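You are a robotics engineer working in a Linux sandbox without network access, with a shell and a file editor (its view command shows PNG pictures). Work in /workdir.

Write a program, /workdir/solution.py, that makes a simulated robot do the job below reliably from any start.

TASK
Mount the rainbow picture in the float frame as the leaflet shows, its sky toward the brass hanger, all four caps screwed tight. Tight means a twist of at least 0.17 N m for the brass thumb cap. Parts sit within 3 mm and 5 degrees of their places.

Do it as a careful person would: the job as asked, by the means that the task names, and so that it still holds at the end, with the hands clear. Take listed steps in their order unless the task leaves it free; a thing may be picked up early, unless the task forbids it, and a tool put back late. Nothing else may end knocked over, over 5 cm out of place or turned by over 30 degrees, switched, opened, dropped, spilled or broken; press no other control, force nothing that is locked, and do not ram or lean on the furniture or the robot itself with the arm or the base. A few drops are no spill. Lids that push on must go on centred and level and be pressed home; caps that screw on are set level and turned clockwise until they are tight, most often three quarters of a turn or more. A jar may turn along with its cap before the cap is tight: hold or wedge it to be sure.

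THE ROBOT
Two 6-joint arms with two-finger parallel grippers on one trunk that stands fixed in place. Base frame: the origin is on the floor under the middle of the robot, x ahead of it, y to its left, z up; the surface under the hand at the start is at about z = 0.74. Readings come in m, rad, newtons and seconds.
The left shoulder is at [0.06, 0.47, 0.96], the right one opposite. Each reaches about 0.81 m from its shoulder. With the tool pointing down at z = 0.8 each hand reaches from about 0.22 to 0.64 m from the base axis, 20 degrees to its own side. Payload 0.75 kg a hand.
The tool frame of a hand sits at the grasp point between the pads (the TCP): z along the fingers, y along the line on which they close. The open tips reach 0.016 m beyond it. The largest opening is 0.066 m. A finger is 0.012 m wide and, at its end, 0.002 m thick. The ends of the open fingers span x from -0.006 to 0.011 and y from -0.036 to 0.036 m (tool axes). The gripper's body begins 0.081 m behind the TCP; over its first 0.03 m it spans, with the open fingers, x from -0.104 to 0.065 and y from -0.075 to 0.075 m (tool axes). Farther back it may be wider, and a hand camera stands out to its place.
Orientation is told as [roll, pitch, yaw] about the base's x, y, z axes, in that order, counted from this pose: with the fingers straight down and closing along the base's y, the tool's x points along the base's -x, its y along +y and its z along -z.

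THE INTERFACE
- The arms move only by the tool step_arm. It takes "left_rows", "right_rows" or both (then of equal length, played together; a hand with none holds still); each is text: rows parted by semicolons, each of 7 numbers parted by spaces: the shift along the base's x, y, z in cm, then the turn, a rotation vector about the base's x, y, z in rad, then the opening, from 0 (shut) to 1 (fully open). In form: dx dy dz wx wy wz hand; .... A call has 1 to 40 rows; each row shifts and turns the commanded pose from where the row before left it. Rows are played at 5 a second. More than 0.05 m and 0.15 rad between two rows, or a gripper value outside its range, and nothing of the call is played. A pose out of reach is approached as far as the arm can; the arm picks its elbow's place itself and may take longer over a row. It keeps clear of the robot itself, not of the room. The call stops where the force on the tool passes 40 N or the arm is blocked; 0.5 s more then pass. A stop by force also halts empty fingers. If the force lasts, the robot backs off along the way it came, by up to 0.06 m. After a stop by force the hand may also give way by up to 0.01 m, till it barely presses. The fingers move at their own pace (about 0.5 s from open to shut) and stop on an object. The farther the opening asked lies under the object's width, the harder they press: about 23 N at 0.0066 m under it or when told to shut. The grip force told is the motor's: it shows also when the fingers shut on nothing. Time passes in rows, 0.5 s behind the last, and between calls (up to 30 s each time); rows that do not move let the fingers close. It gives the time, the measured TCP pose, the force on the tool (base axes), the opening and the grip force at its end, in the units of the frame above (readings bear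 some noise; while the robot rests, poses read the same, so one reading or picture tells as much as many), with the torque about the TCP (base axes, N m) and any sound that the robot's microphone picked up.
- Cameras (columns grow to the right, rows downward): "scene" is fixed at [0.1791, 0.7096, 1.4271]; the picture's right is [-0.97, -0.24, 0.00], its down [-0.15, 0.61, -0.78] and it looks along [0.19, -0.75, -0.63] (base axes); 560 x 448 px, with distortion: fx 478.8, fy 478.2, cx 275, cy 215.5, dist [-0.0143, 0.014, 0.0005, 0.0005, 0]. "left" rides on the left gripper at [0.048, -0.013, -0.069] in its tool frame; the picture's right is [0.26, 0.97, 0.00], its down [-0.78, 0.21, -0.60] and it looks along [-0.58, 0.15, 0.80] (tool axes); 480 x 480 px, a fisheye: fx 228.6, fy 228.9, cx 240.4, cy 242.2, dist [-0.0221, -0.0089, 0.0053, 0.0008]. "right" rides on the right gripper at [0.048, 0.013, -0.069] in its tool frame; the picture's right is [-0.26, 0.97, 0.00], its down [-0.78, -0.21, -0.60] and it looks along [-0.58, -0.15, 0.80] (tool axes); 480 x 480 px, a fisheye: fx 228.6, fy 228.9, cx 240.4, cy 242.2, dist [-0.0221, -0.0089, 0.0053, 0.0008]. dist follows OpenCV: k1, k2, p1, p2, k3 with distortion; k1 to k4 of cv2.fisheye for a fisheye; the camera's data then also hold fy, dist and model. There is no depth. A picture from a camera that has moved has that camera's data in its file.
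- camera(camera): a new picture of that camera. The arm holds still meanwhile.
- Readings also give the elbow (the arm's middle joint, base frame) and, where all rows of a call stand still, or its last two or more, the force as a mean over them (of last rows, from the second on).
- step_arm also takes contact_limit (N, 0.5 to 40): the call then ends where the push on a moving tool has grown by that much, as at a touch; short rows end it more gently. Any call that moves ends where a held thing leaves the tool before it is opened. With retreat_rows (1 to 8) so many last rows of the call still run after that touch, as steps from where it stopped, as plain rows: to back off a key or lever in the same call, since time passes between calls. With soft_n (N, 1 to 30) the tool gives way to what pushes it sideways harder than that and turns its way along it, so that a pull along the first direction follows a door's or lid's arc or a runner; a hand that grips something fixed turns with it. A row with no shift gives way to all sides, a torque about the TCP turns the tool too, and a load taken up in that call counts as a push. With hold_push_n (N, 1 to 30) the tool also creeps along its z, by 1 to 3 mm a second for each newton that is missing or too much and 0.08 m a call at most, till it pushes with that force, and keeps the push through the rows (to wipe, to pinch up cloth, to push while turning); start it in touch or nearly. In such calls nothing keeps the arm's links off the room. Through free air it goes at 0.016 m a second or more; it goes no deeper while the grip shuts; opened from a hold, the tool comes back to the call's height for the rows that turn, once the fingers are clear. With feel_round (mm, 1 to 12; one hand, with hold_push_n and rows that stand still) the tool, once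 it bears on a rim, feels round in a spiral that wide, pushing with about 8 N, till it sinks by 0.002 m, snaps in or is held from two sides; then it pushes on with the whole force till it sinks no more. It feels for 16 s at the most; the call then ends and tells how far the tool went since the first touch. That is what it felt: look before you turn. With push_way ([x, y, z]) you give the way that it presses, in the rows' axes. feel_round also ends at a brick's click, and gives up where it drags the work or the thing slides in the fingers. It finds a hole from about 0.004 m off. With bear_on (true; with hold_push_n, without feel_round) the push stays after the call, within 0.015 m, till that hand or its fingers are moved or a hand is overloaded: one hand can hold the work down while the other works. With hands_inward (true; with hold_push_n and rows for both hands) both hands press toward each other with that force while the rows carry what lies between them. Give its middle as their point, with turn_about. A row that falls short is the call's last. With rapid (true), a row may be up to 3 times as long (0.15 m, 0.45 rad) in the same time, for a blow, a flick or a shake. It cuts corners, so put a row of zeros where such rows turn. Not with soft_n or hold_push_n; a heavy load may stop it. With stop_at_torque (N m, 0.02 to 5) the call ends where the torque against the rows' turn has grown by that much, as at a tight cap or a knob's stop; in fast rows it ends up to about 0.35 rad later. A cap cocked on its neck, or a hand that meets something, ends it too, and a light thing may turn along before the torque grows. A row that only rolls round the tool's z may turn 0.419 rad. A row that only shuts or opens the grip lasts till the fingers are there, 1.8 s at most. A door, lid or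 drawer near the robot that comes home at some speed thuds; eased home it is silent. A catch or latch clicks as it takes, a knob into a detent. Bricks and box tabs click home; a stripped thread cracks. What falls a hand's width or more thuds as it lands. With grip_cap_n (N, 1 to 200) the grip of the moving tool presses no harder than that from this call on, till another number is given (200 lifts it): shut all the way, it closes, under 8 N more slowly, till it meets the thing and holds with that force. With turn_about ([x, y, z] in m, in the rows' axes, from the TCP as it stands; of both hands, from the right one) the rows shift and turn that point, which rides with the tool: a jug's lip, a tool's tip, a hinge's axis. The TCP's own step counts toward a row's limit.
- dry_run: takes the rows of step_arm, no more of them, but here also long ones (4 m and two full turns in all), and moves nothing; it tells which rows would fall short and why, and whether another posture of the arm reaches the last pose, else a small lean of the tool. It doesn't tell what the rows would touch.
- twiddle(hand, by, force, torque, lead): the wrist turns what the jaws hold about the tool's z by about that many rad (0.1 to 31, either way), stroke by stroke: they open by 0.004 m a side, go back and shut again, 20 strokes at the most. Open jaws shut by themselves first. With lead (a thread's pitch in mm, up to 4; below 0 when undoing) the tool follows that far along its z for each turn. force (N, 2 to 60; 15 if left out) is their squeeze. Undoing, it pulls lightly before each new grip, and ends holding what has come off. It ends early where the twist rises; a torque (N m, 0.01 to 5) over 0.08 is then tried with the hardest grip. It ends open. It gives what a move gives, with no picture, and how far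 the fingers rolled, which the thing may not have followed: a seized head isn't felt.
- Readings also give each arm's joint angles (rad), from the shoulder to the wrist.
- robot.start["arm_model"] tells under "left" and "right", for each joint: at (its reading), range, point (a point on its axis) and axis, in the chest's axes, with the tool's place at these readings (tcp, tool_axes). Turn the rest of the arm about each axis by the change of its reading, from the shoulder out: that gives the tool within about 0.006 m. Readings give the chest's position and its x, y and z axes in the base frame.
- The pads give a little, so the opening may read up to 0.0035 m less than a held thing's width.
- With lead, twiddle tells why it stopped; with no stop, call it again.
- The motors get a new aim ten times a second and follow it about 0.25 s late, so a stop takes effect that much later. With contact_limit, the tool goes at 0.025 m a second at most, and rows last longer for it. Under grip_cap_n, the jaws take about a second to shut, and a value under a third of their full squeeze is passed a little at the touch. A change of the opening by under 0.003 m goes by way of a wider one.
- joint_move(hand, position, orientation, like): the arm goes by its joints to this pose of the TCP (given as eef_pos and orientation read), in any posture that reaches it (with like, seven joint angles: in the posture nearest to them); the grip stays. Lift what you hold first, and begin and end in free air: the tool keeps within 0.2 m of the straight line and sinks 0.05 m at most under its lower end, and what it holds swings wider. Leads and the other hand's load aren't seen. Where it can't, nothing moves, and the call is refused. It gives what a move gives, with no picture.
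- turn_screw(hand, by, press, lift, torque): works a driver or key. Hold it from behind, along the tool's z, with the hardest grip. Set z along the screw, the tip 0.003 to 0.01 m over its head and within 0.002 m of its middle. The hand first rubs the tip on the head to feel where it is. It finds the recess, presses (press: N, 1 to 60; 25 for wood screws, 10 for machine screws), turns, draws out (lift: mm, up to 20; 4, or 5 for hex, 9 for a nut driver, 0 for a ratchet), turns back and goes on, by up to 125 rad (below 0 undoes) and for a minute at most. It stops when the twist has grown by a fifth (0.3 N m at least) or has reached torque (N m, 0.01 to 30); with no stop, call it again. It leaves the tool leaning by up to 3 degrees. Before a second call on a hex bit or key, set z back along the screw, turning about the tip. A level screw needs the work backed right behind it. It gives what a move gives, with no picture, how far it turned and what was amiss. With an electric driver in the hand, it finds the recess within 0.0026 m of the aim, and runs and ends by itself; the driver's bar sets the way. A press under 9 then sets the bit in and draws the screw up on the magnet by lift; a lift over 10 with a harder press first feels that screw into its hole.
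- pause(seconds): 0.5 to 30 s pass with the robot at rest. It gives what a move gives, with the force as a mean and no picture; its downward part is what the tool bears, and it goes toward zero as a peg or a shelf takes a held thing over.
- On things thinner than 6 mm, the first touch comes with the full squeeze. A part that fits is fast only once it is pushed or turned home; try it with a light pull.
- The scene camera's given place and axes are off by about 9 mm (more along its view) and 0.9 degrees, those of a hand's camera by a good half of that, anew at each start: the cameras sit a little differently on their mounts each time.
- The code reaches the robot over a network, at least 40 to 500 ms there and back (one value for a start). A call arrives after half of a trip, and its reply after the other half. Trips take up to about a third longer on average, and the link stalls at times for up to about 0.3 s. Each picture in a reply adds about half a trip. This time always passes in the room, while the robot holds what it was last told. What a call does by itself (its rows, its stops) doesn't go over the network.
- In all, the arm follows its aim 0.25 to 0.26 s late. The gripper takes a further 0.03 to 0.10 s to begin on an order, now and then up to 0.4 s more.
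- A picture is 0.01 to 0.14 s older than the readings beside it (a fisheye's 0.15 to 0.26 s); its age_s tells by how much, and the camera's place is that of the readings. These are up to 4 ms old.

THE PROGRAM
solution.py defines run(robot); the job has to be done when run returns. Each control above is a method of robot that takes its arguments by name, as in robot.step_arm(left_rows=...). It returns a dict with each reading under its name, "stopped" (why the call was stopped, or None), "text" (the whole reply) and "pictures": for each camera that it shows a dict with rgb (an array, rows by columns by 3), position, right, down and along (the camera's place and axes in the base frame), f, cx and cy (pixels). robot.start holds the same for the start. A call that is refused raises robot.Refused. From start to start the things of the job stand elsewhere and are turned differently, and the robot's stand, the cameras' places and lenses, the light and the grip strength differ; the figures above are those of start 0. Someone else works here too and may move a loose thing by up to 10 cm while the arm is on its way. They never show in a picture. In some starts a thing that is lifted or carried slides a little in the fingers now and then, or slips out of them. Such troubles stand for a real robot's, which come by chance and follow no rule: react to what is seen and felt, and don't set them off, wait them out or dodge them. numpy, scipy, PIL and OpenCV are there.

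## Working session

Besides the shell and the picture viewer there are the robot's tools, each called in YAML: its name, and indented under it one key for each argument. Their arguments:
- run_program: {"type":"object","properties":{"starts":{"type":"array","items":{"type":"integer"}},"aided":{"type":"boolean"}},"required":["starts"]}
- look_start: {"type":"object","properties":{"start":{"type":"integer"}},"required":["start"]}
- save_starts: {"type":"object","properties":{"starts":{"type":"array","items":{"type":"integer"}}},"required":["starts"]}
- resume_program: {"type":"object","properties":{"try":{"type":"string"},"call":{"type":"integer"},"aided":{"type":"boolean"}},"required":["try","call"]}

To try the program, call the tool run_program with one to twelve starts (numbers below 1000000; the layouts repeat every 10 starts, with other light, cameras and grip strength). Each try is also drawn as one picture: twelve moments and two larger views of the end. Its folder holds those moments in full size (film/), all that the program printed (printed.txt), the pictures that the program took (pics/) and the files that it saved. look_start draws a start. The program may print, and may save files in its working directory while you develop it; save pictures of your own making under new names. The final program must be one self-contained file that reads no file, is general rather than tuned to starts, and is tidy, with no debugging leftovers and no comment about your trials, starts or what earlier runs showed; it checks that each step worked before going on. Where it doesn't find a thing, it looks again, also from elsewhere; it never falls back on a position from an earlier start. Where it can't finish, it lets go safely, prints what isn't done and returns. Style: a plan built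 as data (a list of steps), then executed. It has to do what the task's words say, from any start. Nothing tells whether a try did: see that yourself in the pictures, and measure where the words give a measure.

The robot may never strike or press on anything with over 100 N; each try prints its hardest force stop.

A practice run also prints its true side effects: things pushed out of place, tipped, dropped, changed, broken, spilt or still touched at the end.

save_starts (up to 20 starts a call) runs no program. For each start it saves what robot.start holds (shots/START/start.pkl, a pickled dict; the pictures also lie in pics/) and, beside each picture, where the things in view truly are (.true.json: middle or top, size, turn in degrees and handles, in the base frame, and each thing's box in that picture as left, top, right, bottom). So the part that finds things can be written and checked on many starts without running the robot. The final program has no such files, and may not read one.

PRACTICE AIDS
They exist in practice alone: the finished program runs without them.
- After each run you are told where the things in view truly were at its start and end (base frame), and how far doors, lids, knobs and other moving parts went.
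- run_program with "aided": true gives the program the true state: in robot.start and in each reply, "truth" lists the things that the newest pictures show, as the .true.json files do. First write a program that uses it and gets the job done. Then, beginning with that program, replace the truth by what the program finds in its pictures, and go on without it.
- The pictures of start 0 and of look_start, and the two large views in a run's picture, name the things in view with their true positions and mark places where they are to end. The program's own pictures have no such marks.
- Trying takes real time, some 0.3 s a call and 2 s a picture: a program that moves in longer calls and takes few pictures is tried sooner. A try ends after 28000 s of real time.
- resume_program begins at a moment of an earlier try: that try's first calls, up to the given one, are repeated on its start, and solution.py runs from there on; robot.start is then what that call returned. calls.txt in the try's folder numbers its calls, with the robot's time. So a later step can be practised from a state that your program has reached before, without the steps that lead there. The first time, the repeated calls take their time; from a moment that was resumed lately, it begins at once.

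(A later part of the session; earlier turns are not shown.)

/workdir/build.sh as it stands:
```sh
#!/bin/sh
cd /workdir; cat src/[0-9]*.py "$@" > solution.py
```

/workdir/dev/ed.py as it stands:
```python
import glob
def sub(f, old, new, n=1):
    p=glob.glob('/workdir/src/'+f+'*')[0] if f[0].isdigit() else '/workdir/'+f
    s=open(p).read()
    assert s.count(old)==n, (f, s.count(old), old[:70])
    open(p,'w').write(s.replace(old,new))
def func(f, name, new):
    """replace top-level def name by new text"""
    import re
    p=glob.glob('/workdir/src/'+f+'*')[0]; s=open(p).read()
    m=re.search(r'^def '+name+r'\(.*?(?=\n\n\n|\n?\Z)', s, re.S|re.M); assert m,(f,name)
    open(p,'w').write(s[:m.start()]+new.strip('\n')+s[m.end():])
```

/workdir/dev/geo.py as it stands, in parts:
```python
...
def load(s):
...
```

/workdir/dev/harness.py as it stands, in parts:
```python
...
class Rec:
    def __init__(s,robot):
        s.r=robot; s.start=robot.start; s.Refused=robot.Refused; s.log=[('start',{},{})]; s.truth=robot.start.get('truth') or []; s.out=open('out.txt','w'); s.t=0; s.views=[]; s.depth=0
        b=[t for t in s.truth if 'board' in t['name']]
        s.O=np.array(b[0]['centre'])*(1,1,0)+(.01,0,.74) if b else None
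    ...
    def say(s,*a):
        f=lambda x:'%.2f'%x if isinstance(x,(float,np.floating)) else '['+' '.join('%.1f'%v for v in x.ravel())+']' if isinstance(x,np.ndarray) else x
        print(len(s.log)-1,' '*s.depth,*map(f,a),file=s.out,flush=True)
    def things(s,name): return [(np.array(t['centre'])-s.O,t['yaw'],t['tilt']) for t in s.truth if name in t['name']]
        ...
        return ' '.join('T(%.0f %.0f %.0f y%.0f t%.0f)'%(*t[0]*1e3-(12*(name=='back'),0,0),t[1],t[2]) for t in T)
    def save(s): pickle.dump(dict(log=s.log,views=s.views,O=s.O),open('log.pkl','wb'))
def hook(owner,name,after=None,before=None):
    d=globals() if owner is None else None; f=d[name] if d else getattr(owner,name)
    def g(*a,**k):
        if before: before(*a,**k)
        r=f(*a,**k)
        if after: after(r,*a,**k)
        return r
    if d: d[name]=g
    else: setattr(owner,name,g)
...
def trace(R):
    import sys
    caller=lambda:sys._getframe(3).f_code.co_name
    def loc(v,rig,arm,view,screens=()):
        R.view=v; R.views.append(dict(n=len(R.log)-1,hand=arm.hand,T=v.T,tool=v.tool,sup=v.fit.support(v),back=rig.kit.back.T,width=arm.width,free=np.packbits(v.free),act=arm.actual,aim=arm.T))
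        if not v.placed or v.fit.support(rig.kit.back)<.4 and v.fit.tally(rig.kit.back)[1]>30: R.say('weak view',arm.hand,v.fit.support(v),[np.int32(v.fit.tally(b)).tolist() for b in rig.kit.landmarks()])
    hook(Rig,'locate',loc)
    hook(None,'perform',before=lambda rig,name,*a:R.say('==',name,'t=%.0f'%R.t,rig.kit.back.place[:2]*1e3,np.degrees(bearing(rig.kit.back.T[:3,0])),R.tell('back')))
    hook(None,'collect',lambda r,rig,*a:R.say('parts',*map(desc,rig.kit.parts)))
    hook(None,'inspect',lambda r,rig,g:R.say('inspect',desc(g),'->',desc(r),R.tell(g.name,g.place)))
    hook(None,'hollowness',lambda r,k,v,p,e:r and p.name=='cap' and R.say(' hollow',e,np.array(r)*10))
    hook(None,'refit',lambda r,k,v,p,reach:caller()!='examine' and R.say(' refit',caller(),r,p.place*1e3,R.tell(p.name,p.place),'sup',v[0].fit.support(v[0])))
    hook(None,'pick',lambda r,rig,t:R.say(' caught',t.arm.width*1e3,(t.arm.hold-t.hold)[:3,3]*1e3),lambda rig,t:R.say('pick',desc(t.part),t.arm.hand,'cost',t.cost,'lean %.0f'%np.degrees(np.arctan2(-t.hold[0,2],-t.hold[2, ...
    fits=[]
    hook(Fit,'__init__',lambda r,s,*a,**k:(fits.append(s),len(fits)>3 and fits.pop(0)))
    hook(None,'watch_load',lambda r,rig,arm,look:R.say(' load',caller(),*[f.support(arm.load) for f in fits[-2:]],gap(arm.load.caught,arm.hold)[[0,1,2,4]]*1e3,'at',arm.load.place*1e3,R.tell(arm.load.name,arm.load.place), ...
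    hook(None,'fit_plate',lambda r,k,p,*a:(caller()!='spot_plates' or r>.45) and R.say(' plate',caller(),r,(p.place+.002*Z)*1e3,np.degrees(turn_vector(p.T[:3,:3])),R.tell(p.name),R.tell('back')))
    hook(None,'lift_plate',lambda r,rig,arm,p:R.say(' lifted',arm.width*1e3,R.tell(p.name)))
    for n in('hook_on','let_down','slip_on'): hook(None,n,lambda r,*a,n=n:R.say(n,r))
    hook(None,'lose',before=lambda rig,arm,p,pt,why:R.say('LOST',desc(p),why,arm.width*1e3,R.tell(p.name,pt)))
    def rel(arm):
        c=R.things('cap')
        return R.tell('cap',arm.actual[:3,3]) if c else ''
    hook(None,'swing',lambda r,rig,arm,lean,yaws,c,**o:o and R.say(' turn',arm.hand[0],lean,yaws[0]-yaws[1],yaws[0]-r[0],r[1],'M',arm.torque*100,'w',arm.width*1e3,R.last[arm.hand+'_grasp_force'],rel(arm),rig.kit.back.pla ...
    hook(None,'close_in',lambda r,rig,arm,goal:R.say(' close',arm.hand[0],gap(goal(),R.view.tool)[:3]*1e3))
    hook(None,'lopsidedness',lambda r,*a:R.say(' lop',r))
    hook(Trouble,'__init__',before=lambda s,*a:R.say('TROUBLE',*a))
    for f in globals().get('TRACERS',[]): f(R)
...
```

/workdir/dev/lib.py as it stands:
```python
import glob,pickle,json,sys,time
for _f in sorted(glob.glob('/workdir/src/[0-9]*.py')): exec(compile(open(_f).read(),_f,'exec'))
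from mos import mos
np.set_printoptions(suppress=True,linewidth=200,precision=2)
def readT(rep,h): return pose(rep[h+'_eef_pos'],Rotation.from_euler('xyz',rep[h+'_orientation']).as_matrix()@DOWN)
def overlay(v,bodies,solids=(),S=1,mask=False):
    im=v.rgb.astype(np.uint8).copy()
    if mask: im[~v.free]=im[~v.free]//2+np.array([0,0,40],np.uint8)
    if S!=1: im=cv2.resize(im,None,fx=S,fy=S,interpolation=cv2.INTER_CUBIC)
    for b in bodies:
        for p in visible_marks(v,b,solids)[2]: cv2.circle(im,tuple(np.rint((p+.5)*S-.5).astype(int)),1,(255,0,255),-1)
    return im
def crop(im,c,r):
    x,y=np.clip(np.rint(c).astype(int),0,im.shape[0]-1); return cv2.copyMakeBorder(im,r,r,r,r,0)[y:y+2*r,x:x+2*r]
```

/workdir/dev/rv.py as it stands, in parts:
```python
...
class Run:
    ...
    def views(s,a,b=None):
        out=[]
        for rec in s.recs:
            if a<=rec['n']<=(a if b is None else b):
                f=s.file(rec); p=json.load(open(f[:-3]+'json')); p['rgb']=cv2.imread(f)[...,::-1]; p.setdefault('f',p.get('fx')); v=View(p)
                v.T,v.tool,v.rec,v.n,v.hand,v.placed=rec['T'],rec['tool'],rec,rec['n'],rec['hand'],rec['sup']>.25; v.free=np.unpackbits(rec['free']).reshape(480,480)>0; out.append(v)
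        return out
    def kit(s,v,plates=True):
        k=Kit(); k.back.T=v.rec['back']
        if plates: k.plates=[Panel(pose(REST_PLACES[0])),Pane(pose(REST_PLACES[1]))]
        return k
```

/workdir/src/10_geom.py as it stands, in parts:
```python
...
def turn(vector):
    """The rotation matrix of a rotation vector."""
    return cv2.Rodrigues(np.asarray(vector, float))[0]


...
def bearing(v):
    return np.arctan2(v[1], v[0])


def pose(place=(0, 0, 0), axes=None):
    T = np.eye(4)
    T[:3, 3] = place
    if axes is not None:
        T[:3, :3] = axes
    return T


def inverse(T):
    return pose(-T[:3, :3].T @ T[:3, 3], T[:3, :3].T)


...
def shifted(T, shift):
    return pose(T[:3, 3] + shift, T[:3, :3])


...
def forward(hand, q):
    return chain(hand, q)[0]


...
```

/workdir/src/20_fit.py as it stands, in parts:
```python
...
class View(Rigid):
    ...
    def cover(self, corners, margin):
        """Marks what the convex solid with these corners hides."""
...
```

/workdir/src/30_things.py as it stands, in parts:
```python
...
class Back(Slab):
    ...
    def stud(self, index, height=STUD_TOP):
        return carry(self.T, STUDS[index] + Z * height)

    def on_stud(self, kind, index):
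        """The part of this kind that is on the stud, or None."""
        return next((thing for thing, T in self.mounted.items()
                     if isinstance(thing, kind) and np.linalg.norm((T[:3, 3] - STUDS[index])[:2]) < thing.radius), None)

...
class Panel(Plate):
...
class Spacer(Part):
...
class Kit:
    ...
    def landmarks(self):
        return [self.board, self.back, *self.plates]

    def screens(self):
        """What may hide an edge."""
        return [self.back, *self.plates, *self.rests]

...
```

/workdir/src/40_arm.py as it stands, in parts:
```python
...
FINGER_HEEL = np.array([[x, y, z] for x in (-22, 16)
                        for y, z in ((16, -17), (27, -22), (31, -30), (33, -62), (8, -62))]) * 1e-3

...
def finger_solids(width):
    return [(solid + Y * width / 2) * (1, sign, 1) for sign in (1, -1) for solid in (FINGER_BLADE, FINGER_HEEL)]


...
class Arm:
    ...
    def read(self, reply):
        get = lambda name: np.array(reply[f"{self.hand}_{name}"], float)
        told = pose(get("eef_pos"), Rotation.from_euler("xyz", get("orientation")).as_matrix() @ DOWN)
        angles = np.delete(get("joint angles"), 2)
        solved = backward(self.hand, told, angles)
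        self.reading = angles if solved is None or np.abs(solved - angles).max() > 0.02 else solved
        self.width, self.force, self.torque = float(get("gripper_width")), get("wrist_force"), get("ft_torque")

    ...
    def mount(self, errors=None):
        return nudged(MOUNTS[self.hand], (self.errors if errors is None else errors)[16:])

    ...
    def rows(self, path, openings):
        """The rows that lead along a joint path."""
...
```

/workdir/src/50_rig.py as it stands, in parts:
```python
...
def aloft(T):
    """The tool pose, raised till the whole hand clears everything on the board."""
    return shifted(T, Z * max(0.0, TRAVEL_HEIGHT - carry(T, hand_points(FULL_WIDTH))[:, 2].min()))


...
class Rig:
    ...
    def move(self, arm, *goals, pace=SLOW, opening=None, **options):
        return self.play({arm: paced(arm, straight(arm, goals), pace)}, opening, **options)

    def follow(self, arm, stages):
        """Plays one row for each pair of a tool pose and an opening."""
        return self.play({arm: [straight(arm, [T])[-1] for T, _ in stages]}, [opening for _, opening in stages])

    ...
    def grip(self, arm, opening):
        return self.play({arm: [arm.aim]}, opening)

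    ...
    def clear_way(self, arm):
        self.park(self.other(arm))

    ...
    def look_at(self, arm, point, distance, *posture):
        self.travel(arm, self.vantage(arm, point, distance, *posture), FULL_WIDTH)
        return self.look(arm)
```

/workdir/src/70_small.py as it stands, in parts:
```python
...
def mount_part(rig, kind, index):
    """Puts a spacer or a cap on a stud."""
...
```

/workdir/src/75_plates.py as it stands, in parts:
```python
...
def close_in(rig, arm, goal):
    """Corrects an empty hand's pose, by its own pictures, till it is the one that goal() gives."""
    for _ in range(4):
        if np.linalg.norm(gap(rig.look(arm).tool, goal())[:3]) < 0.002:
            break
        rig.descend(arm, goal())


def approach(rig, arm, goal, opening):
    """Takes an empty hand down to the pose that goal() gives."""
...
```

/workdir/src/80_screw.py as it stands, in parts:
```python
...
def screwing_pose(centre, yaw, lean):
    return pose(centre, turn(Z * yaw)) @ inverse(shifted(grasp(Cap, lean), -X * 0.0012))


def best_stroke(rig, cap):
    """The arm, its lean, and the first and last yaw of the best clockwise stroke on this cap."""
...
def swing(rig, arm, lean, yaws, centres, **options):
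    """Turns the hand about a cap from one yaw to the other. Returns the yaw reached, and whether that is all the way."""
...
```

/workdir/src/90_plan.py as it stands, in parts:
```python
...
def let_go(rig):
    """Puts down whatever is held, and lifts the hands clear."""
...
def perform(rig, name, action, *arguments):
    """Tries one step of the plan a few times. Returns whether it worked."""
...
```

```bash
cd /workdir && cat runs/011_start57/pics/004_left.json | cut -c1-700; echo
python - <<'E'
import sys; sys.path.insert(0,'/workdir/dev')
from ed import *
sub('dev/harness.py','def hook(owner,name','''def freeze(rig,ns=None):
    import io
    ns=ns or globals(); f=io.BytesIO(); p=type('P',(pickle.Pickler,),dict(persistent_id=lambda s,o:o.__name__ if isinstance(o,type) and o.__name__ in('Arm','Kit','Board','Back','Rests','Panel','Pane','Spacer','Cap') else None))(f); p.dump((rig.kit,rig.arms)); return f.getvalue()
def thaw(b):
    import io
    return type('U',(pickle.Unpickler,),dict(persistent_load=lambda s,n:globals()[n]))(io.BytesIO(b)).load()
def hook(owner,name''')
sub('dev/harness.py',"s.views=[]; s.depth=0","s.views=[]; s.depth=0; s.snaps={}")
sub('dev/harness.py',"dict(log=s.log,views=s.views,O=s.O)","dict(log=s.log,views=s.views,O=s.O,snaps=s.snaps)")
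sub('dev/harness.py',"    hook(Rig,'locate',loc)\n","    hook(Rig,'locate',loc)\n    for n in('perform','pick','best_stroke','approach'): hook(None,n,before=lambda rig,*a,n=n:R.snaps.update({len(R.log)-1:freeze(rig)}))\n")
E
cat > dev/snap.py <<'E'
# offline replay of a recorded run through its own solution.py; stores rig snapshots in snaps.pkl
import sys,pickle,json,glob,os,cv2,numpy as np,io
d='/workdir/runs/'+sys.argv[1]; P=pickle.load(open(d+'/log.pkl','rb')); log=P['log']; n0=sys.argv[1].split('start')[1]
ns={}; exec(open(d+'/solution.py').read().split('# ======== dev harness')[0],ns)
fs=sorted([f for f in glob.glob(d+'/pics/*.png') if not os.path.basename(f).startswith('000_')],key=lambda f:int(os.path.basename(f).split('_')[0]))
def pic(f): p=json.load(open(f[:-3]+'json')); p['rgb']=cv2.imread(f)[...,::-1].copy(); p.setdefault('f',p.get('fx')); return p
class Bot:
    Refused=type('Refused',(Exception,),{}); i=0; worst=0
    start=pickle.load(open(f'/workdir/shots/{n0}/start.pkl','rb'))
    def step_arm(s,**k):
        s.i+=1; n,k0,r=log[s.i]; assert n=='step_arm' and k.keys()==k0.keys(),(s.i,n)
        for a in k:
            if 'rows' in a: f=lambda t:np.array([x.split() for x in t.split(';')],float).sum(0)[:3]; s.worst=max(s.worst,np.abs(f(k[a])-f(k0[a])).max())
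        return dict(r,text='')
    def camera(s,camera):
        s.i+=1; assert log[s.i][0]=='camera',s.i; return dict(pictures={camera:pic(fs.pop(0))})
def freeze(rig):
    f=io.BytesIO(); type('P',(pickle.Pickler,),dict(persistent_id=lambda s,o:o.__name__ if isinstance(o,type) and o.__name__ in('Arm','Kit','Board','Back','Rests','Panel','Pane','Spacer','Cap') else None))(f).dump((rig.kit,rig.arms)); return f.getvalue()
b=Bot(); snaps={}
for n in('perform','pick','best_stroke','approach'):
    def g(rig,*a,f=ns[n],n=n): snaps[b.i]=freeze(rig); n=='best_stroke' and print(n,b.i,b.worst,flush=True); return f(rig,*a)
    ns[n]=g
try: ns['run'](b)
finally: pickle.dump(snaps,open(d+'/snaps.pkl','wb')); print('end',b.i,b.worst)
E
ls shots
```

```text
{"position": [0.2729, 0.0912, 1.0026], "right": [0.0279, 0.996, 0.0846], "down": [0.8397, -0.0692, 0.5387], "along": [0.5424, 0.0559, -0.8383], "f": 228.6, "cx": 240.4, "cy": 242.2, "fy": 228.9, "dist": [-0.0221, -0.0089, 0.0053, 0.0008], "model": "fisheye", "age_s": 0.221}

0
1
10
11
12
13
14
15
16
17
18
19
2
3
4
5
6
7
8
9
```

save_starts:
  starts: [54,56,57]

```text
shots/54: start.pkl, pics/000_scene.true.json, pics/000_right.true.json, pics/000_left.true.json
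shots/56: start.pkl, pics/000_scene.true.json, pics/000_right.true.json, pics/000_left.true.json
shots/57: start.pkl, pics/000_scene.true.json, pics/000_right.true.json, pics/000_left.true.json
```

```bash
cd /workdir/dev && export OMP_NUM_THREADS=1; (timeout 560 python snap.py 011_start56 > o0.txt 2>&1 &) ; timeout 560 python snap.py 011_start54 > o1.txt 2>&1; tail -8 o0.txt o1.txt 2>/dev/null || (tail -n 8 o0.txt; tail -n 8 o1.txt)
```

```text
  File "<string>", line 1090, in survey
  File "<string>", line 988, in look_at
  File "<string>", line 981, in look
  File "<string>", line 976, in peek
  File "/workdir/dev/snap.py", line 16, in camera
    s.i+=1; assert log[s.i][0]=='camera',s.i; return dict(pictures={camera:pic(fs.pop(0))})
                   ^^^^^^^^^^^^^^^^^^^^^
AssertionError: 69
best_stroke 288 0.025450000000000264
best_stroke 535 0.025450000000000264
While trying to screw on the top right cap: a cap came off its stud.
best_stroke 676 0.7980199999999998
best_stroke 1071 0.7980199999999998
best_stroke 1194 0.7980199999999998
The picture is mounted.
end 1270 0.7980199999999998
```

```bash
cd /workdir && ls runs/011_start54/snaps.pkl && python - <<'E'
import pickle
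print(sorted(pickle.load(open('/workdir/runs/011_start54/snaps.pkl','rb'))))
for r,a in (('54',286),('56',256)):
    P=pickle.load(open(f'/workdir/runs/011_start{r}/log.pkl','rb')); print([(i,P['log'][i][0]) for i in range(a-2,a+5)])
E
sed -n 117,132p runs/011_start54/out.txt | cut -c1-150; grep -n "pick cap" runs/011_start56/out.txt | cut -c1-120; grep -c . dev/harness.py; grep -n "freeze" dev/harness.py | cut -c1-80
```

```text
runs/011_start54/snaps.pkl
[0, 64, 69, 70, 78, 121, 159, 193, 212, 238, 239, 245, 270, 288, 511, 535, 658, 676, 1051, 1071, 1176, 1194]
[(284, 'step_arm'), (285, 'camera'), (286, 'step_arm'), (287, 'step_arm'), (288, 'camera'), (289, 'step_arm'), (290, 'camera')]
[(254, 'step_arm'), (255, 'step_arm'), (256, 'step_arm'), (257, 'camera'), (258, 'camera'), (259, 'step_arm'), (260, 'step_arm')]
270  == screw on the top left cap t=565 [0.8 0.2] 0.12 T(0 0 34 y-90 t0)
270  pick cap(111 -277 16)0.73 right cost 0.68 lean -28
273   refit pick 0.69 [110.4 -277.6 16.5] T(111 -277 16 y-53 t0) sup 0.74
275   refit pick 0.68 [110.5 -277.2 16.5] T(111 -277 16 y-53 t0) sup 0.78
277   refit pick 0.70 [110.8 -276.8 16.5] T(111 -277 16 y-53 t0) sup 0.77
278   caught 23.10 [0.0 -0.0 0.8]
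281   load bring 0.73 0.77 [0.6 0.2 -1.0 1.4] at [59.2 86.2 83.6] T(59 87 83 y67 t0) sup 0.81 F [1.3 0.9 3.1]
283   load steer 0.72 0.77 [0.7 0.2 -1.1 0.6] at [60.3 85.3 70.8] T(60 86 70 y67 t0) sup 0.82 F [2.9 1.4 2.8]
285   load slip_on 0.74 0.81 [0.7 0.2 -1.0 3.6] at [60.7 84.4 61.0] T(60 85 60 y67 t0) sup 0.75 F [1.1 1.4 5.1]
285  slip_on True
288   refit release 0.75 [60.5 84.5 60.4] T(60 85 60 y67 t0) sup 0.82
294   close r [0.4 0.5 -0.3]
296   turn r 0.65 1.20 1.20 True M [22.0 -11.0 15.0] w 22.90 33.10 T(59 85 60 y-3 t0) [0.8 1.3]
301   close r [-0.3 -0.7 -1.8]
303   turn r 0.65 1.20 1.20 True M [32.0 4.0 12.0] w 22.80 33.10 T(58 85 60 y-73 t0) [-0.3 1.0]
313   close r [0.1 -1.1 -3.4]
116:258  pick cap(-132 -22 16)0.71 left cost 0.18 lean -11
167:414  pick cap(-96 -150 16)0.74 right cost 0.00 lean -0
199:509  pick cap(144 -210 16)0.73 right cost 0.02 lean -6
227:588  pick cap(59 -257 16)0.70 right cost 0.00 lean -0
77
27:def freeze(rig,ns=None):
50:    for n in('perform','pick','best_stroke','approach'): hook(None,n,before=l
```

```bash
cd /workdir && cp -r src old/src_v3 && cat > dev/resume.py <<'E'

# ======== dev resume: state from the truth (aided), plan from step FROM on
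def rig_from_truth(robot):
    rig=Rig(robot); kit=rig.kit
    for c in ('scene','left','right'):
        for t in robot.camera(camera=c)['truth']:
            if not any(t['name']==u['name'] and np.linalg.norm(np.subtract(t['centre'],u['centre']))<.004 for u in ALL): ALL.append(t)
    R.truth=ALL; R.O=np.array([t for t in ALL if 'board' in t['name']][0]['centre'])*(1,1,0)+(.01,0,.74)
    c,y,_=R.things('back')[0]; A=turn(Z*np.radians(y+90)); kit.back.T=pose(c*(1,1,0)-A@X*.012,A); kit.back.play=.002
    for kind,name in((Panel,'gem'),(Pane,'acrylic')):
        c,y,_=R.things(name)[0]; p=kind(pose(c-Z*.002,turn(Z*np.radians(y+90)))); kit.known[kind]=p
        if np.linalg.norm((c-kit.back.place)[:2])<.01: p.T=shifted(kit.back.T,Z*kind.seat); kit.back.mount(p)
        else: p.play=.002; kit.plates.append(p)
    for kind in(Spacer,Cap):
        for c,y,t in R.things(kind.name):
            p=kind(pose(c)); on=[i for i in range(4) if np.linalg.norm((kit.back.stud(i)-c)[:2])<.005]
            if on: p.T=pose(kit.back.stud(on[0],kind.rest)); kit.back.mount(p)
            elif t<20: kit.parts.append(p)
    if kit.known[Pane] in kit.back.mounted:
        for i in range(4):
            if not kit.back.on_stud(Spacer,i): kit.back.mount(Spacer(pose(kit.back.stud(i,Spacer.rest))))
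    for arm in rig.arms: arm.base=pose(-R.O); arm.opening=min(arm.width,FULL_WIDTH)
    for arm in rig.arms:
        rig.clear_way(arm)
        for tw,d in((0,.2),(1.2,.16),(-1.2,.16)): rig.look_at(arm,np.array([-.03,-SIDE[arm.hand]*.1,.02]),d,tw)
    return rig
ALL=[]
def run(robot):
    rig=rig_from_truth(robot)
    left=list(itertools.dropwhile(lambda step:perform(rig,*step),PLAN[FROM:])); let_go(rig); print('left',len(left))
E
cat > dev/e5.py <<'E'

FROM=-4
def screw_test(rig,index):
    mount_part(rig,Cap,index); back=rig.kit.back; cap=back.on_stud(Cap,index); arm,lean,first,last=best_stroke(rig,cap)
    centre=lambda more=0.:back.stud(index,np.interp(cap.turned+more,(0,cap.thread),(cap.rest,cap.seat)))
    tc=lambda:min(R.things('cap'),key=lambda t:np.linalg.norm(t[0]-centre()))
    rel=lambda:tc()[1]-R.things('back')[0][1]
    rig.clear_way(arm); approach(rig,arm,lambda:screwing_pose(centre(),first,lean),SCREW_OPENING); r0=rel(); dl=lambda:int((r0-rel()+180)%360-180)
    S=dict(yaw=first); t6=lambda:int(round(-100*arm.torque@forward(arm.hand,arm.reading)[:3,2]))
    def take(y,shut=True):
        if abs(y-S['yaw'])>.01: swing(rig,arm,lean,(S['yaw'],y),(centre()+Z*.004,centre()))
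        S['yaw']=y; back.play=.004; close_in(rig,arm,lambda:screwing_pose(centre(),y,lean))
        if shut: rig.grip(arm,0.)
    def long(d):
        swing(rig,arm,lean,(S['yaw'],S['yaw']-d),(centre(),centre(d))); S['yaw']-=d; cap.turned+=d; t=t6(); rig.grip(arm,SCREW_OPENING); return t
    def short(calls,rows,step):
        out=[]; c=centre()
        for _ in range(calls):
            rig.follow(arm,[(screwing_pose(c,S['yaw']-step*(k+1),lean),arm.opening) for k in range(rows)]); S['yaw']-=rows*step; out.append('%d/%d'%(dl(),t6()))
        return out
    while cap.turned<cap.thread-.21:
        take(first); t=long(min(first-last,cap.thread-.2-cap.turned))
    R.say('bulk',arm.hand,lean,first-last,dl(),t)
    mid=(first+last)/2
    for v in np.roll([(3,1,.12),(1,3,.12),(1,4,.14),(2,2,.14)],index,0)[:3]:
        v=(int(v[0]),int(v[1]),v[2]); take(mid+.25,False); R.say('air',v,*short(*v))
        for k in range(5):
            take(mid+.25); F=R.last[arm.hand+'_grasp_force']; p=tc()[0]; b=R.things('back')[0][1]; o=short(*v); w=arm.width; rig.grip(arm,SCREW_OPENING)
            R.say('  short',*o,'then',dl(),'F',F,'w',w*1e3,'shove',((tc()[0]-p)@arm.T[:3,:2])*1e3,R.things('back')[0][1]-b)
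        for k in range(4):
            if dl()<0: break
            take(mid-.4); long(-min(.8,np.radians(dl()+14))); R.say('  undo',dl())
    rig.move(arm,aloft(arm.T))
PLAN[-4:]=[('screw',screw_test,i) for i in range(4)]
E
./build.sh dev/e5.py dev/resume.py dev/harness.py && python -c "exec(open('solution.py').read())"
```

```text
(no output)
```

resume_program:
  try: "011_start56"
  call: 256
  aided: true

```text
start 56: the program ran to its end; ended at 1841 s after 860 calls; force stops 0; side effects: none; picture: runs/014_start56/film.png
truly, at the start (base frame, m): rainbow gem panel middle [0.335, 0.215, 0.776], turned -90.0 degrees; clear acrylic pane middle [0.335, -0.325, 0.775], turned -90.0 degrees; silver spacer middle [0.276, 0.043, 0.758], turned 91.0 degrees; silver spacer middle [0.576, 0.326, 0.748], turned -93.0 degrees; silver spacer middle [0.576, 0.195, 0.748], turned -87.0 degrees; silver spacer middle [0.437, 0.129, 0.758], turned -66.0 degrees; brass thumb cap middle [0.273, -0.078, 0.756], turned -7.0 degrees; brass thumb cap middle [0.309, -0.205, 0.756], turned -14.0 degrees; brass thumb cap middle [0.549, -0.265, 0.756], turned -123.0 degrees; brass thumb cap middle [0.464, -0.312, 0.756], turned 170.0 degrees; walnut frame back middle [0.417, -0.055, 0.774], turned -90.0 degrees; frame project board middle [0.395, -0.055, 0.756], turned -90.0 degrees; pink t-shirt middle [0.564, 0.485, 0.776], its own corners (two of the hem, then the upper outer ends) [[0.557, 0.549, 0.745], [0.544, 0.517, 0.746], [0.583, 0.407, 0.745], [0.532, 0.563, 0.746]], the middle of its top edge [0.596, 0.544, 0.777], 20% lying open; float frame leaflet middle [0.726, -0.167, 0.873], turned -83.0 degrees
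truly, at the end (base frame, m): rainbow gem panel middle [0.387, -0.039, 0.766], turned -94.0 degrees; clear acrylic pane middle [0.386, -0.04, 0.787], turned -94.0 degrees; silver spacer middle [0.44, -0.129, 0.776], turned 87.0 degrees; silver spacer middle [0.453, 0.04, 0.776], turned -37.0 degrees; silver spacer middle [0.321, -0.121, 0.776], turned 24.0 degrees; silver spacer middle [0.334, 0.049, 0.776], turned -70.0 degrees; brass thumb cap middle [0.453, 0.04, 0.796], turned -28.0 degrees; brass thumb cap middle [0.44, -0.129, 0.796], turned -29.0 degrees; brass thumb cap middle [0.333, 0.049, 0.796], turned -170.0 degrees; brass thumb cap middle [0.32, -0.12, 0.796], turned 179.0 degrees; pink t-shirt middle [0.564, 0.485, 0.776], its own corners (two of the hem, then the upper outer ends) [[0.557, 0.549, 0.745], [0.544, 0.517, 0.746], [0.583, 0.407, 0.745], [0.532, 0.563, 0.746]], the middle of its top edge [0.596, 0.544, 0.777], 20% lying open; frame project board middle [0.395, -0.055, 0.756], turned -90.0 degrees; walnut frame back middle [0.399, -0.041, 0.774], turned -94.0 degrees; white washing basket middle [0.665, 0.49, 0.77], turned -90.0 degrees
left 0
```

```bash
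cd /workdir && grep -E "bulk|air|short|undo|!!|TROUBLE|weak" runs/014_start56/out.txt | sed 's/np.float64//; s/\.00//g; s/\.0\b//g' | cut -c1-130
```

```text
98  bulk left 0.35 2.40 -6 15
103  air (3, 1, (0.12)) -6/8 -6/8 -6/5
110    short 0/15 6/21 9/24 then 9 F 21.50 w 23 shove [0 0] 0
117    short 9/15 9/22 10/17 then 10 F 22.60 w 23 shove [0 0] 0
124    short 10/12 10/19 10/19 then 10 F 22.10 w 22.90 shove [0 0] 0
131    short 10/17 10/21 10/21 then 10 F 22.40 w 22.90 shove [0 0] 0
138    short 10/14 10/21 11/22 then 11 F 22 w 23 shove [-0.8 -0.6] 0
143    undo 5
148    undo -7
153  air (1, 3, (0.12)) -7/7
158    short 8/19 then 8 F 21.30 w 22.60 shove [0 0] 0
163    short 10/19 then 10 F 22.30 w 22.80 shove [0 0] 0
168    short 10/18 then 10 F 21.30 w 22.90 shove [0 0] 0
173    short 10/22 then 10 F 22.10 w 23 shove [0 0] 0
178    short 10/19 then 10 F 22 w 22.70 shove [0 0] 0
183    undo 6
188    undo -11
191  air (1, 4, (0.14)) -11/6
196    short 13/22 then 13 F 22.30 w 23.40 shove [0.9 0.4] 0
201    short 14/24 then 14 F 21.90 w 23.20 shove [0 0] 0
206    short 14/22 then 14 F 22 w 23.10 shove [0 0] 0
211    short 14/20 then 14 F 22.10 w 23.40 shove [0 0] 0
216    short 14/22 then 15 F 21.90 w 23 shove [0 0] 0
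221    undo 14
226    undo 7
231    undo 7
236    undo 6
302  bulk right 0 5.40 -15 11
310  air (2, 2, (0.14)) -15/8 -15/7
316    short 0/24 11/30 then 11 F 22.10 w 23 shove [0 0] 0
322    short 11/22 11/34 then 11 F 22 w 23.10 shove [0 0] 0
328    short 11/15 16/40 then 16 F 22.30 w 22 shove [3.5 -0.7] -1
338    short 16/19 16/29 then 16 F 22.50 w 22.70 shove [0 0] 0
348    short 16/16 16/21 then 16 F 22.50 w 22.70 shove [0 0] 0
357    undo -6
362  air (3, 1, (0.12)) -6/9 -6/8 -6/15
369    short -1/25 3/25 5/30 then 5 F 21.80 w 22.70 shove [0 0] 0
376    short 5/7 5/9 7/28 then 7 F 21.70 w 22 shove [0.8 0.6] 0
383    short 6/15 6/25 6/32 then 6 F 21.90 w 22.30 shove [0.8 0.6] 0
390    short 6/25 7/23 7/28 then 7 F 22.60 w 22.30 shove [0 0] 0
397    short 7/17 7/22 7/22 then 7 F 22 w 21.90 shove [1.4 -0.3] 0
404    undo -3
407  air (1, 3, (0.12)) -3/5
414    short 5/17 then 5 F 21.80 w 22.80 shove [0 0] 0
419    short 6/25 then 6 F 22.20 w 22.60 shove [0 0] 0
424    short 6/25 then 6 F 21.80 w 21.90 shove [1.4 -0.3] 0
433    short 7/24 then 7 F 22 w 21.80 shove [0 0] 0
438    short 7/21 then 7 F 22.40 w 21.60 shove [0 0] 0
447    undo -2
520  bulk left 0 5.40 -19 17
523  air (1, 4, (0.14)) -19/15
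530    short 11/39 then 11 F 22.50 w 22.80 shove [0 0] 0
539    short 11/31 then 11 F 22 w 22.80 shove [0 0] 0
544    short 11/39 then 12 F 21.80 w 22.70 shove [0 0] 0
549    short 13/30 then 13 F 22.10 w 21.60 shove [0 0] 0
554    short 12/37 then 12 F 21.90 w 23.20 shove [0 0] 0
559    undo -11
563  air (2, 2, (0.14)) -11/7 -11/11
569    short 0/24 10/37 then 10 F 22.10 w 22.80 shove [0 0] 0
577    short 10/24 10/35 then 10 F 22 w 23 shove [0 0] 0
583    short 11/19 11/34 then 11 F 22 w 23 shove [0 0] 0
589    short 11/25 11/28 then 11 F 22 w 22.60 shove [0 0] 0
595    short 11/27 11/39 then 12 F 21.80 w 22.70 shove [0 0] 0
600    undo -2
605  air (3, 1, (0.12)) -2/11 -2/15 -2/8
612    short 2/23 2/16 3/32 then 3 F 21.80 w 22.80 shove [0 0] 0
619    short 4/27 4/14 4/28 then 4 F 21.50 w 23 shove [0 0] 0
626    short 4/24 4/22 4/29 then 5 F 21.80 w 22.90 shove [0 0] 0
633    short 5/25 5/24 5/27 then 5 F 21.70 w 23.10 shove [0 0] 0
640    short 5/22 5/19 5/23 then 5 F 21.80 w 22.80 shove [0 0] 0
645    undo -6
717  bulk right 0 5.40 -14 21
722  air (1, 3, (0.12)) -14/6
727    short 4/27 then 4 F 21.90 w 22.70 shove [0 0] 0
732    short 5/25 then 5 F 22.60 w 22.70 shove [0 0] 0
737    short 6/27 then 6 F 22 w 22.90 shove [0 0] 0
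742    short 6/21 then 6 F 21.80 w 23 shove [-0.7 0.7] 0
747    short 6/31 then 6 F 22 w 23 shove [-0.7 0.7] 0
752    undo 4
757    undo 4
764    undo 3
769    undo 3
772  air (1, 4, (0.14)) 3/4
777    short 10/34 then 10 F 22.30 w 23 shove [0 0] 0
782    short 10/29 then 10 F 21.90 w 23 shove [0 0] 0
787    short 10/39 then 10 F 22.10 w 23.10 shove [0 0] 0
792    short 10/33 then 10 F 22.20 w 23.10 shove [0 0] 0
797    short 11/27 then 11 F 21.70 w 22.80 shove [0 0] 0
802    undo 3
807    undo -10
811  air (2, 2, (0.14)) -10/13 -10/17
817    short 3/20 10/28 then 10 F 22.30 w 22.80 shove [0 0] 0
823    short 10/20 11/21 then 11 F 21.90 w 23 shove [0 0] 0
829    short 11/24 11/26 then 11 F 21.70 w 23.10 shove [0 0] 0
835    short 11/22 11/34 then 11 F 22.30 w 23.10 shove [-0.6 0.8] 0
841    short 11/12 11/38 then 12 F 22 w 22.90 shove [0 0] 0
846    undo 11
851    undo 2
856    undo -9
```

```bash
cd /workdir/dev && cat > ph.py <<'E'
from rv import *
r=Run('014_start56'); rows=[]; hy0=None
for i,(n,k,R) in enumerate(r.log):
    if n!='step_arm' or not R.get('truth'): continue
    h='left' if 'left_rows' in k else 'right'; rw=np.array([x.split() for x in k[h+'_rows'].split(';')],float)
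    T=readT(R,h); caps=[t for t in R['truth'] if 'cap' in t['name']]
    if not caps or rw[-1,6]>0: continue
    c=min(caps,key=lambda t:np.linalg.norm((t['centre']-T[:3,3])[:2]))
    if c['centre'][2]<.79: continue
    hy=np.degrees(bearing(T[:3,1])); ph=c['yaw']-hy
    if abs(rw[:,5].sum())<.01: ph0=ph; continue
    if c['centre'][2]>.7965 or rw[:,5].sum()>0 or len(rw)>5: continue
    rows.append((i,(i>250)+(i>450)+(i>650),ph%360,(ph-ph0+180)%360-180,-100*T[:3,2]@R[h+'_ft_torque'],R[h+'_gripper_width']*1e3,*(T[:3,:3].T@R[h+'_wrist_force'])))
A=np.array(rows)
for c in range(4):
    B=A[A[:,1]==c]; B=B[np.argsort(B[:,2])]; print('cap',c)
    for b in np.unique(B[:,2]//3): C=B[B[:,2]//3==b]; print('  ph %.0f n %d slip %s tau %.0f w %.1f'%(C[:,2].mean(),len(C),np.int32(C[:,3]),C[:,4].mean(),C[:,5].mean()),C[:,6:].mean(0).round())
E
python ph.py
```

```text
cap 0
  ph 283 n 4 slip [6 6 6 6] tau 14 w 22.9 [-13.  -4.  10.]
  ph 290 n 4 slip [13 13 13 14] tau 21 w 22.9 [-12.  -2.  10.]
  ph 293 n 2 slip [0 1] tau 18 w 22.9 [-13.  -3.  10.]
  ph 297 n 8 slip [19 20 20 19 20 20 18 20] tau 20 w 22.9 [ 9. -2. -4.]
  ph 298 n 2 slip [5 5] tau 21 w 22.8 [11. -2. -4.]
  ph 305 n 5 slip [31 31 32 32  8] tau 22 w 23.2 [11. -5. -6.]
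cap 1
  ph 187 n 5 slip [ 6  6  6 15 15] tau 18 w 23.3 [-7. -1.  2.]
  ph 189 n 1 slip [6] tau 7 w 22.8 [5. 0. 1.]
  ph 194 n 5 slip [12 12 15 15 13] tau 22 w 22.8 [-0. -0.  1.]
  ph 196 n 2 slip [ 1 13] tau 17 w 22.4 [ 4. -1. -1.]
  ph 200 n 6 slip [ 4 18 19 20 17 20] tau 26 w 22.2 [-2. -0.  2.]
  ph 203 n 7 slip [18 20 12  8 25 31 31] tau 27 w 22.5 [ 1. -1.  1.]
  ph 205 n 1 slip [0] tau 24 w 22.8 [ 4. -1. -1.]
  ph 209 n 2 slip [ 5 31] tau 32 w 23.0 [ 3. -2.  1.]
cap 2
  ph 134 n 2 slip [4 6] tau 24 w 23.2 [-4. -2.  0.]
  ph 137 n 6 slip [ 6  6 15 14  2 14] tau 24 w 23.3 [-2. -1.  1.]
  ph 140 n 2 slip [15 12] tau 22 w 23.4 [-3. -1. -0.]
  ph 142 n 3 slip [11 13 13] tau 20 w 23.2 [ 4. -0.  0.]
  ph 145 n 1 slip [9] tau 16 w 23.2 [-4. -2.  2.]
  ph 148 n 5 slip [19 18  4 19 19] tau 26 w 22.9 [ 1. -0.  1.]
  ph 152 n 3 slip [15 31 30] tau 33 w 22.5 [-3. -0.  3.]
  ph 154 n 8 slip [31 30 30 30  9  1 31 31] tau 35 w 22.8 [ 2. -1. -1.]
cap 3
  ph 16 n 4 slip [15 15 15 15] tau 20 w 22.8 [ 1. -0. -1.]
  ph 23 n 1 slip [2] tau 20 w 22.7 [-12.  -0.   7.]
  ph 25 n 4 slip [19 20 20 19] tau 26 w 22.9 [-2.  0.  1.]
  ph 27 n 1 slip [2] tau 27 w 22.7 [0. 0. 3.]
  ph 32 n 10 slip [31 31 31 31 30 31 24 31 11 30] tau 31 w 23.0 [-1.  0.  1.]
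```

```bash
cd /workdir; ls -la --time-style=full-iso runs/014_start56 | cut -c30-; ls -la --time-style=full-iso dev/e5.py | cut -c30-; ls runs | tail -4; ls -l --time-style=full-iso runs/014_start56/pics | sed -n '2p;10p;100p;$p' | cut -c30-; grep -h -A1 "left the tool" runs/011*/out.txt | grep turn | awk '{print $6}' | tr '\n' ' '; uptime; ps aux --sort=-%cpu | head -4 | cut -c1-160
```

```text
4096 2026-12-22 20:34:18.396534784 +0000 .
4096 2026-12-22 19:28:14.864367608 +0000 ..
3321 1970-01-01 00:00:00.000000000 +0000 calls.txt
4096 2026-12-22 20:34:18.328534781 +0000 film
8960 1970-01-01 00:00:00.000000000 +0000 film.png
7382 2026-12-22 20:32:58.360531408 +0000 log.pkl
2354 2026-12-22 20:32:58.324531406 +0000 out.txt
0480 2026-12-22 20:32:40.925269645 +0000 pics
   7 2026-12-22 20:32:58.324531406 +0000 printed.txt
4392 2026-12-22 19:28:14.869188028 +0000 solution.py
 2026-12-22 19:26:49.300510295 +0000 dev/e5.py
011_start58
011_start59
012_start57
014_start56
80 1970-01-01 00:00:00.000000000 +0000 1002_right.json
79 1970-01-01 00:00:00.000000000 +0000 1015_right.json
73 1970-01-01 00:00:00.000000000 +0000 318_left.json
04 1970-01-01 00:00:00.000000000 +0000 995_right.png
1.80 2.41 5.18 1.86 0.76 4.84 4.94 2.21 4.19 1.66 5.37 1.51 5.10 4.51 4.98 1.76  20:36:22 up  7:10,  0 users,  load average: 0.00, 0.00, 0.00
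USER       PID %CPU %MEM    VSZ   RSS TTY      STAT START   TIME COMMAND
root       675  0.3  0.0      0     0 ?        I    13:25   1:25 [kdamond.0]
root         1  0.3  0.3  66508 13808 ?        S<Ll 13:25   1:24 /process_api --firecracker-init --addr 0.0.0.0:2024 --max-ws-buffer-size 32768 --block-local-co
```

```bash
cd /workdir/dev; grep -h "weak view" ../runs/011_start5[0-9]/out.txt | wc -l; for s in 50 51 52 55 56 59; do echo $s $(grep "weak view" ../runs/011_start$s/out.txt | sed 's/weak view//' | head -8 | tr '\n' ';'); done | cut -c1-420; cat > t.py <<'E'
from rv import *
ims=[]
for s,n in (('54',294),('54',301),('50',544),('50',401),('55',300),('50',384)):
    r=Run('011_start'+s); v=r.views(n,n+6)[0]; k=r.kit(v,False); k.back.mount(Panel(shifted(k.back.T,Z*BACK_TOP))); ims.append(overlay(v,k.landmarks(),k.screens(),1,True))
cv2.imwrite('a.png',np.vstack([np.hstack(ims[:3]),np.hstack(ims[3:])])[...,::-1])
E
python t.py
```

```text
45
50 69 left 0.22 [[7, 9], [0, 0], [11, 74], [0, 0]];606 right 0.27 [[14, 25], [7, 53]];608 right 0.14 [[10, 20], [4, 81]];610 right 0.14 [[8, 21], [6, 84]];
51
52 123 left 0.29 [[10, 42], [31, 97], [0, 0]];125 left 0.27 [[10, 46], [31, 109], [0, 0]];402 right 0.49 [[11, 17], [14, 33]];
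55 129 left 0.14 [[4, 23], [2, 25], [0, 0]];131 left 0.14 [[3, 16], [0, 4], [0, 0]];133 left 0.15 [[2, 11], [0, 7], [0, 0]];135 left 0.17 [[3, 13], [0, 9], [0, 0]];137 left 0.19 [[3, 11], [0, 6], [0, 0]];139 left 0.15 [[3, 13], [0, 8], [0, 0]];273 right 0.54 [[37, 44], [9, 40]];
56 515 right 0.33 [[13, 41], [15, 43]];
59
```

View /workdir/dev/a.png

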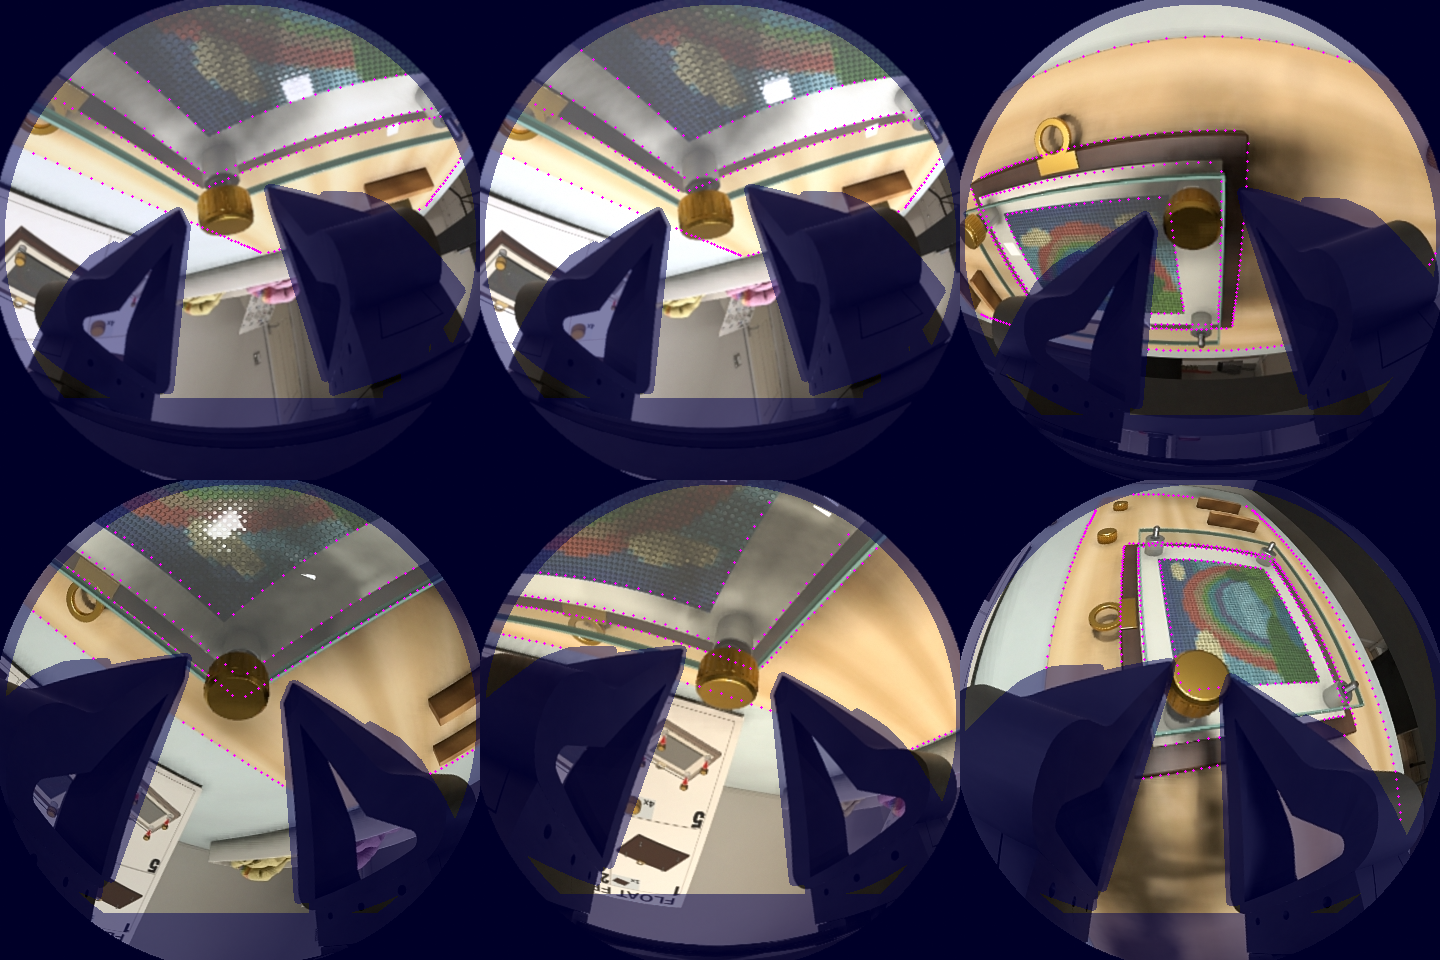

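```bash
cd /workdir/dev && python - <<'E'
from ed import *
sub('40',"((16, -17), (27, -22), (31, -30), (33, -62), (8, -62))","((16, -17), (27, -22), (40, -28), (46, -40), (46, -62), (8, -62))")
E
cat > t.py <<'E'
from rv import *
import io
ims=[]
for s,n in (('54',294),('50',544),('50',401),('55',300),('50',384),('55',131)):
    r=Run('011_start'+s); v=r.views(n,n+6)[0]; k=r.kit(v,False); T=v.T; v.T=inverse(v.tool)@T
    for so in finger_solids(v.rec['width']): v.cover(so,3)
    v.T=T; im=overlay(v,k.landmarks(),k.screens(),1,False); im=(255*(im/255.)**.6).astype(np.uint8); e=v.free^ndimage.binary_erosion(v.free); im[e]=(0,255,0); ims.append(cv2.resize(im,(400,400),interpolation=cv2.INTER_AREA))
cv2.imwrite('a.png',np.vstack([np.hstack(ims[:3]),np.hstack(ims[3:])])[...,::-1])
E
python t.py
```

```text
(no output)
```

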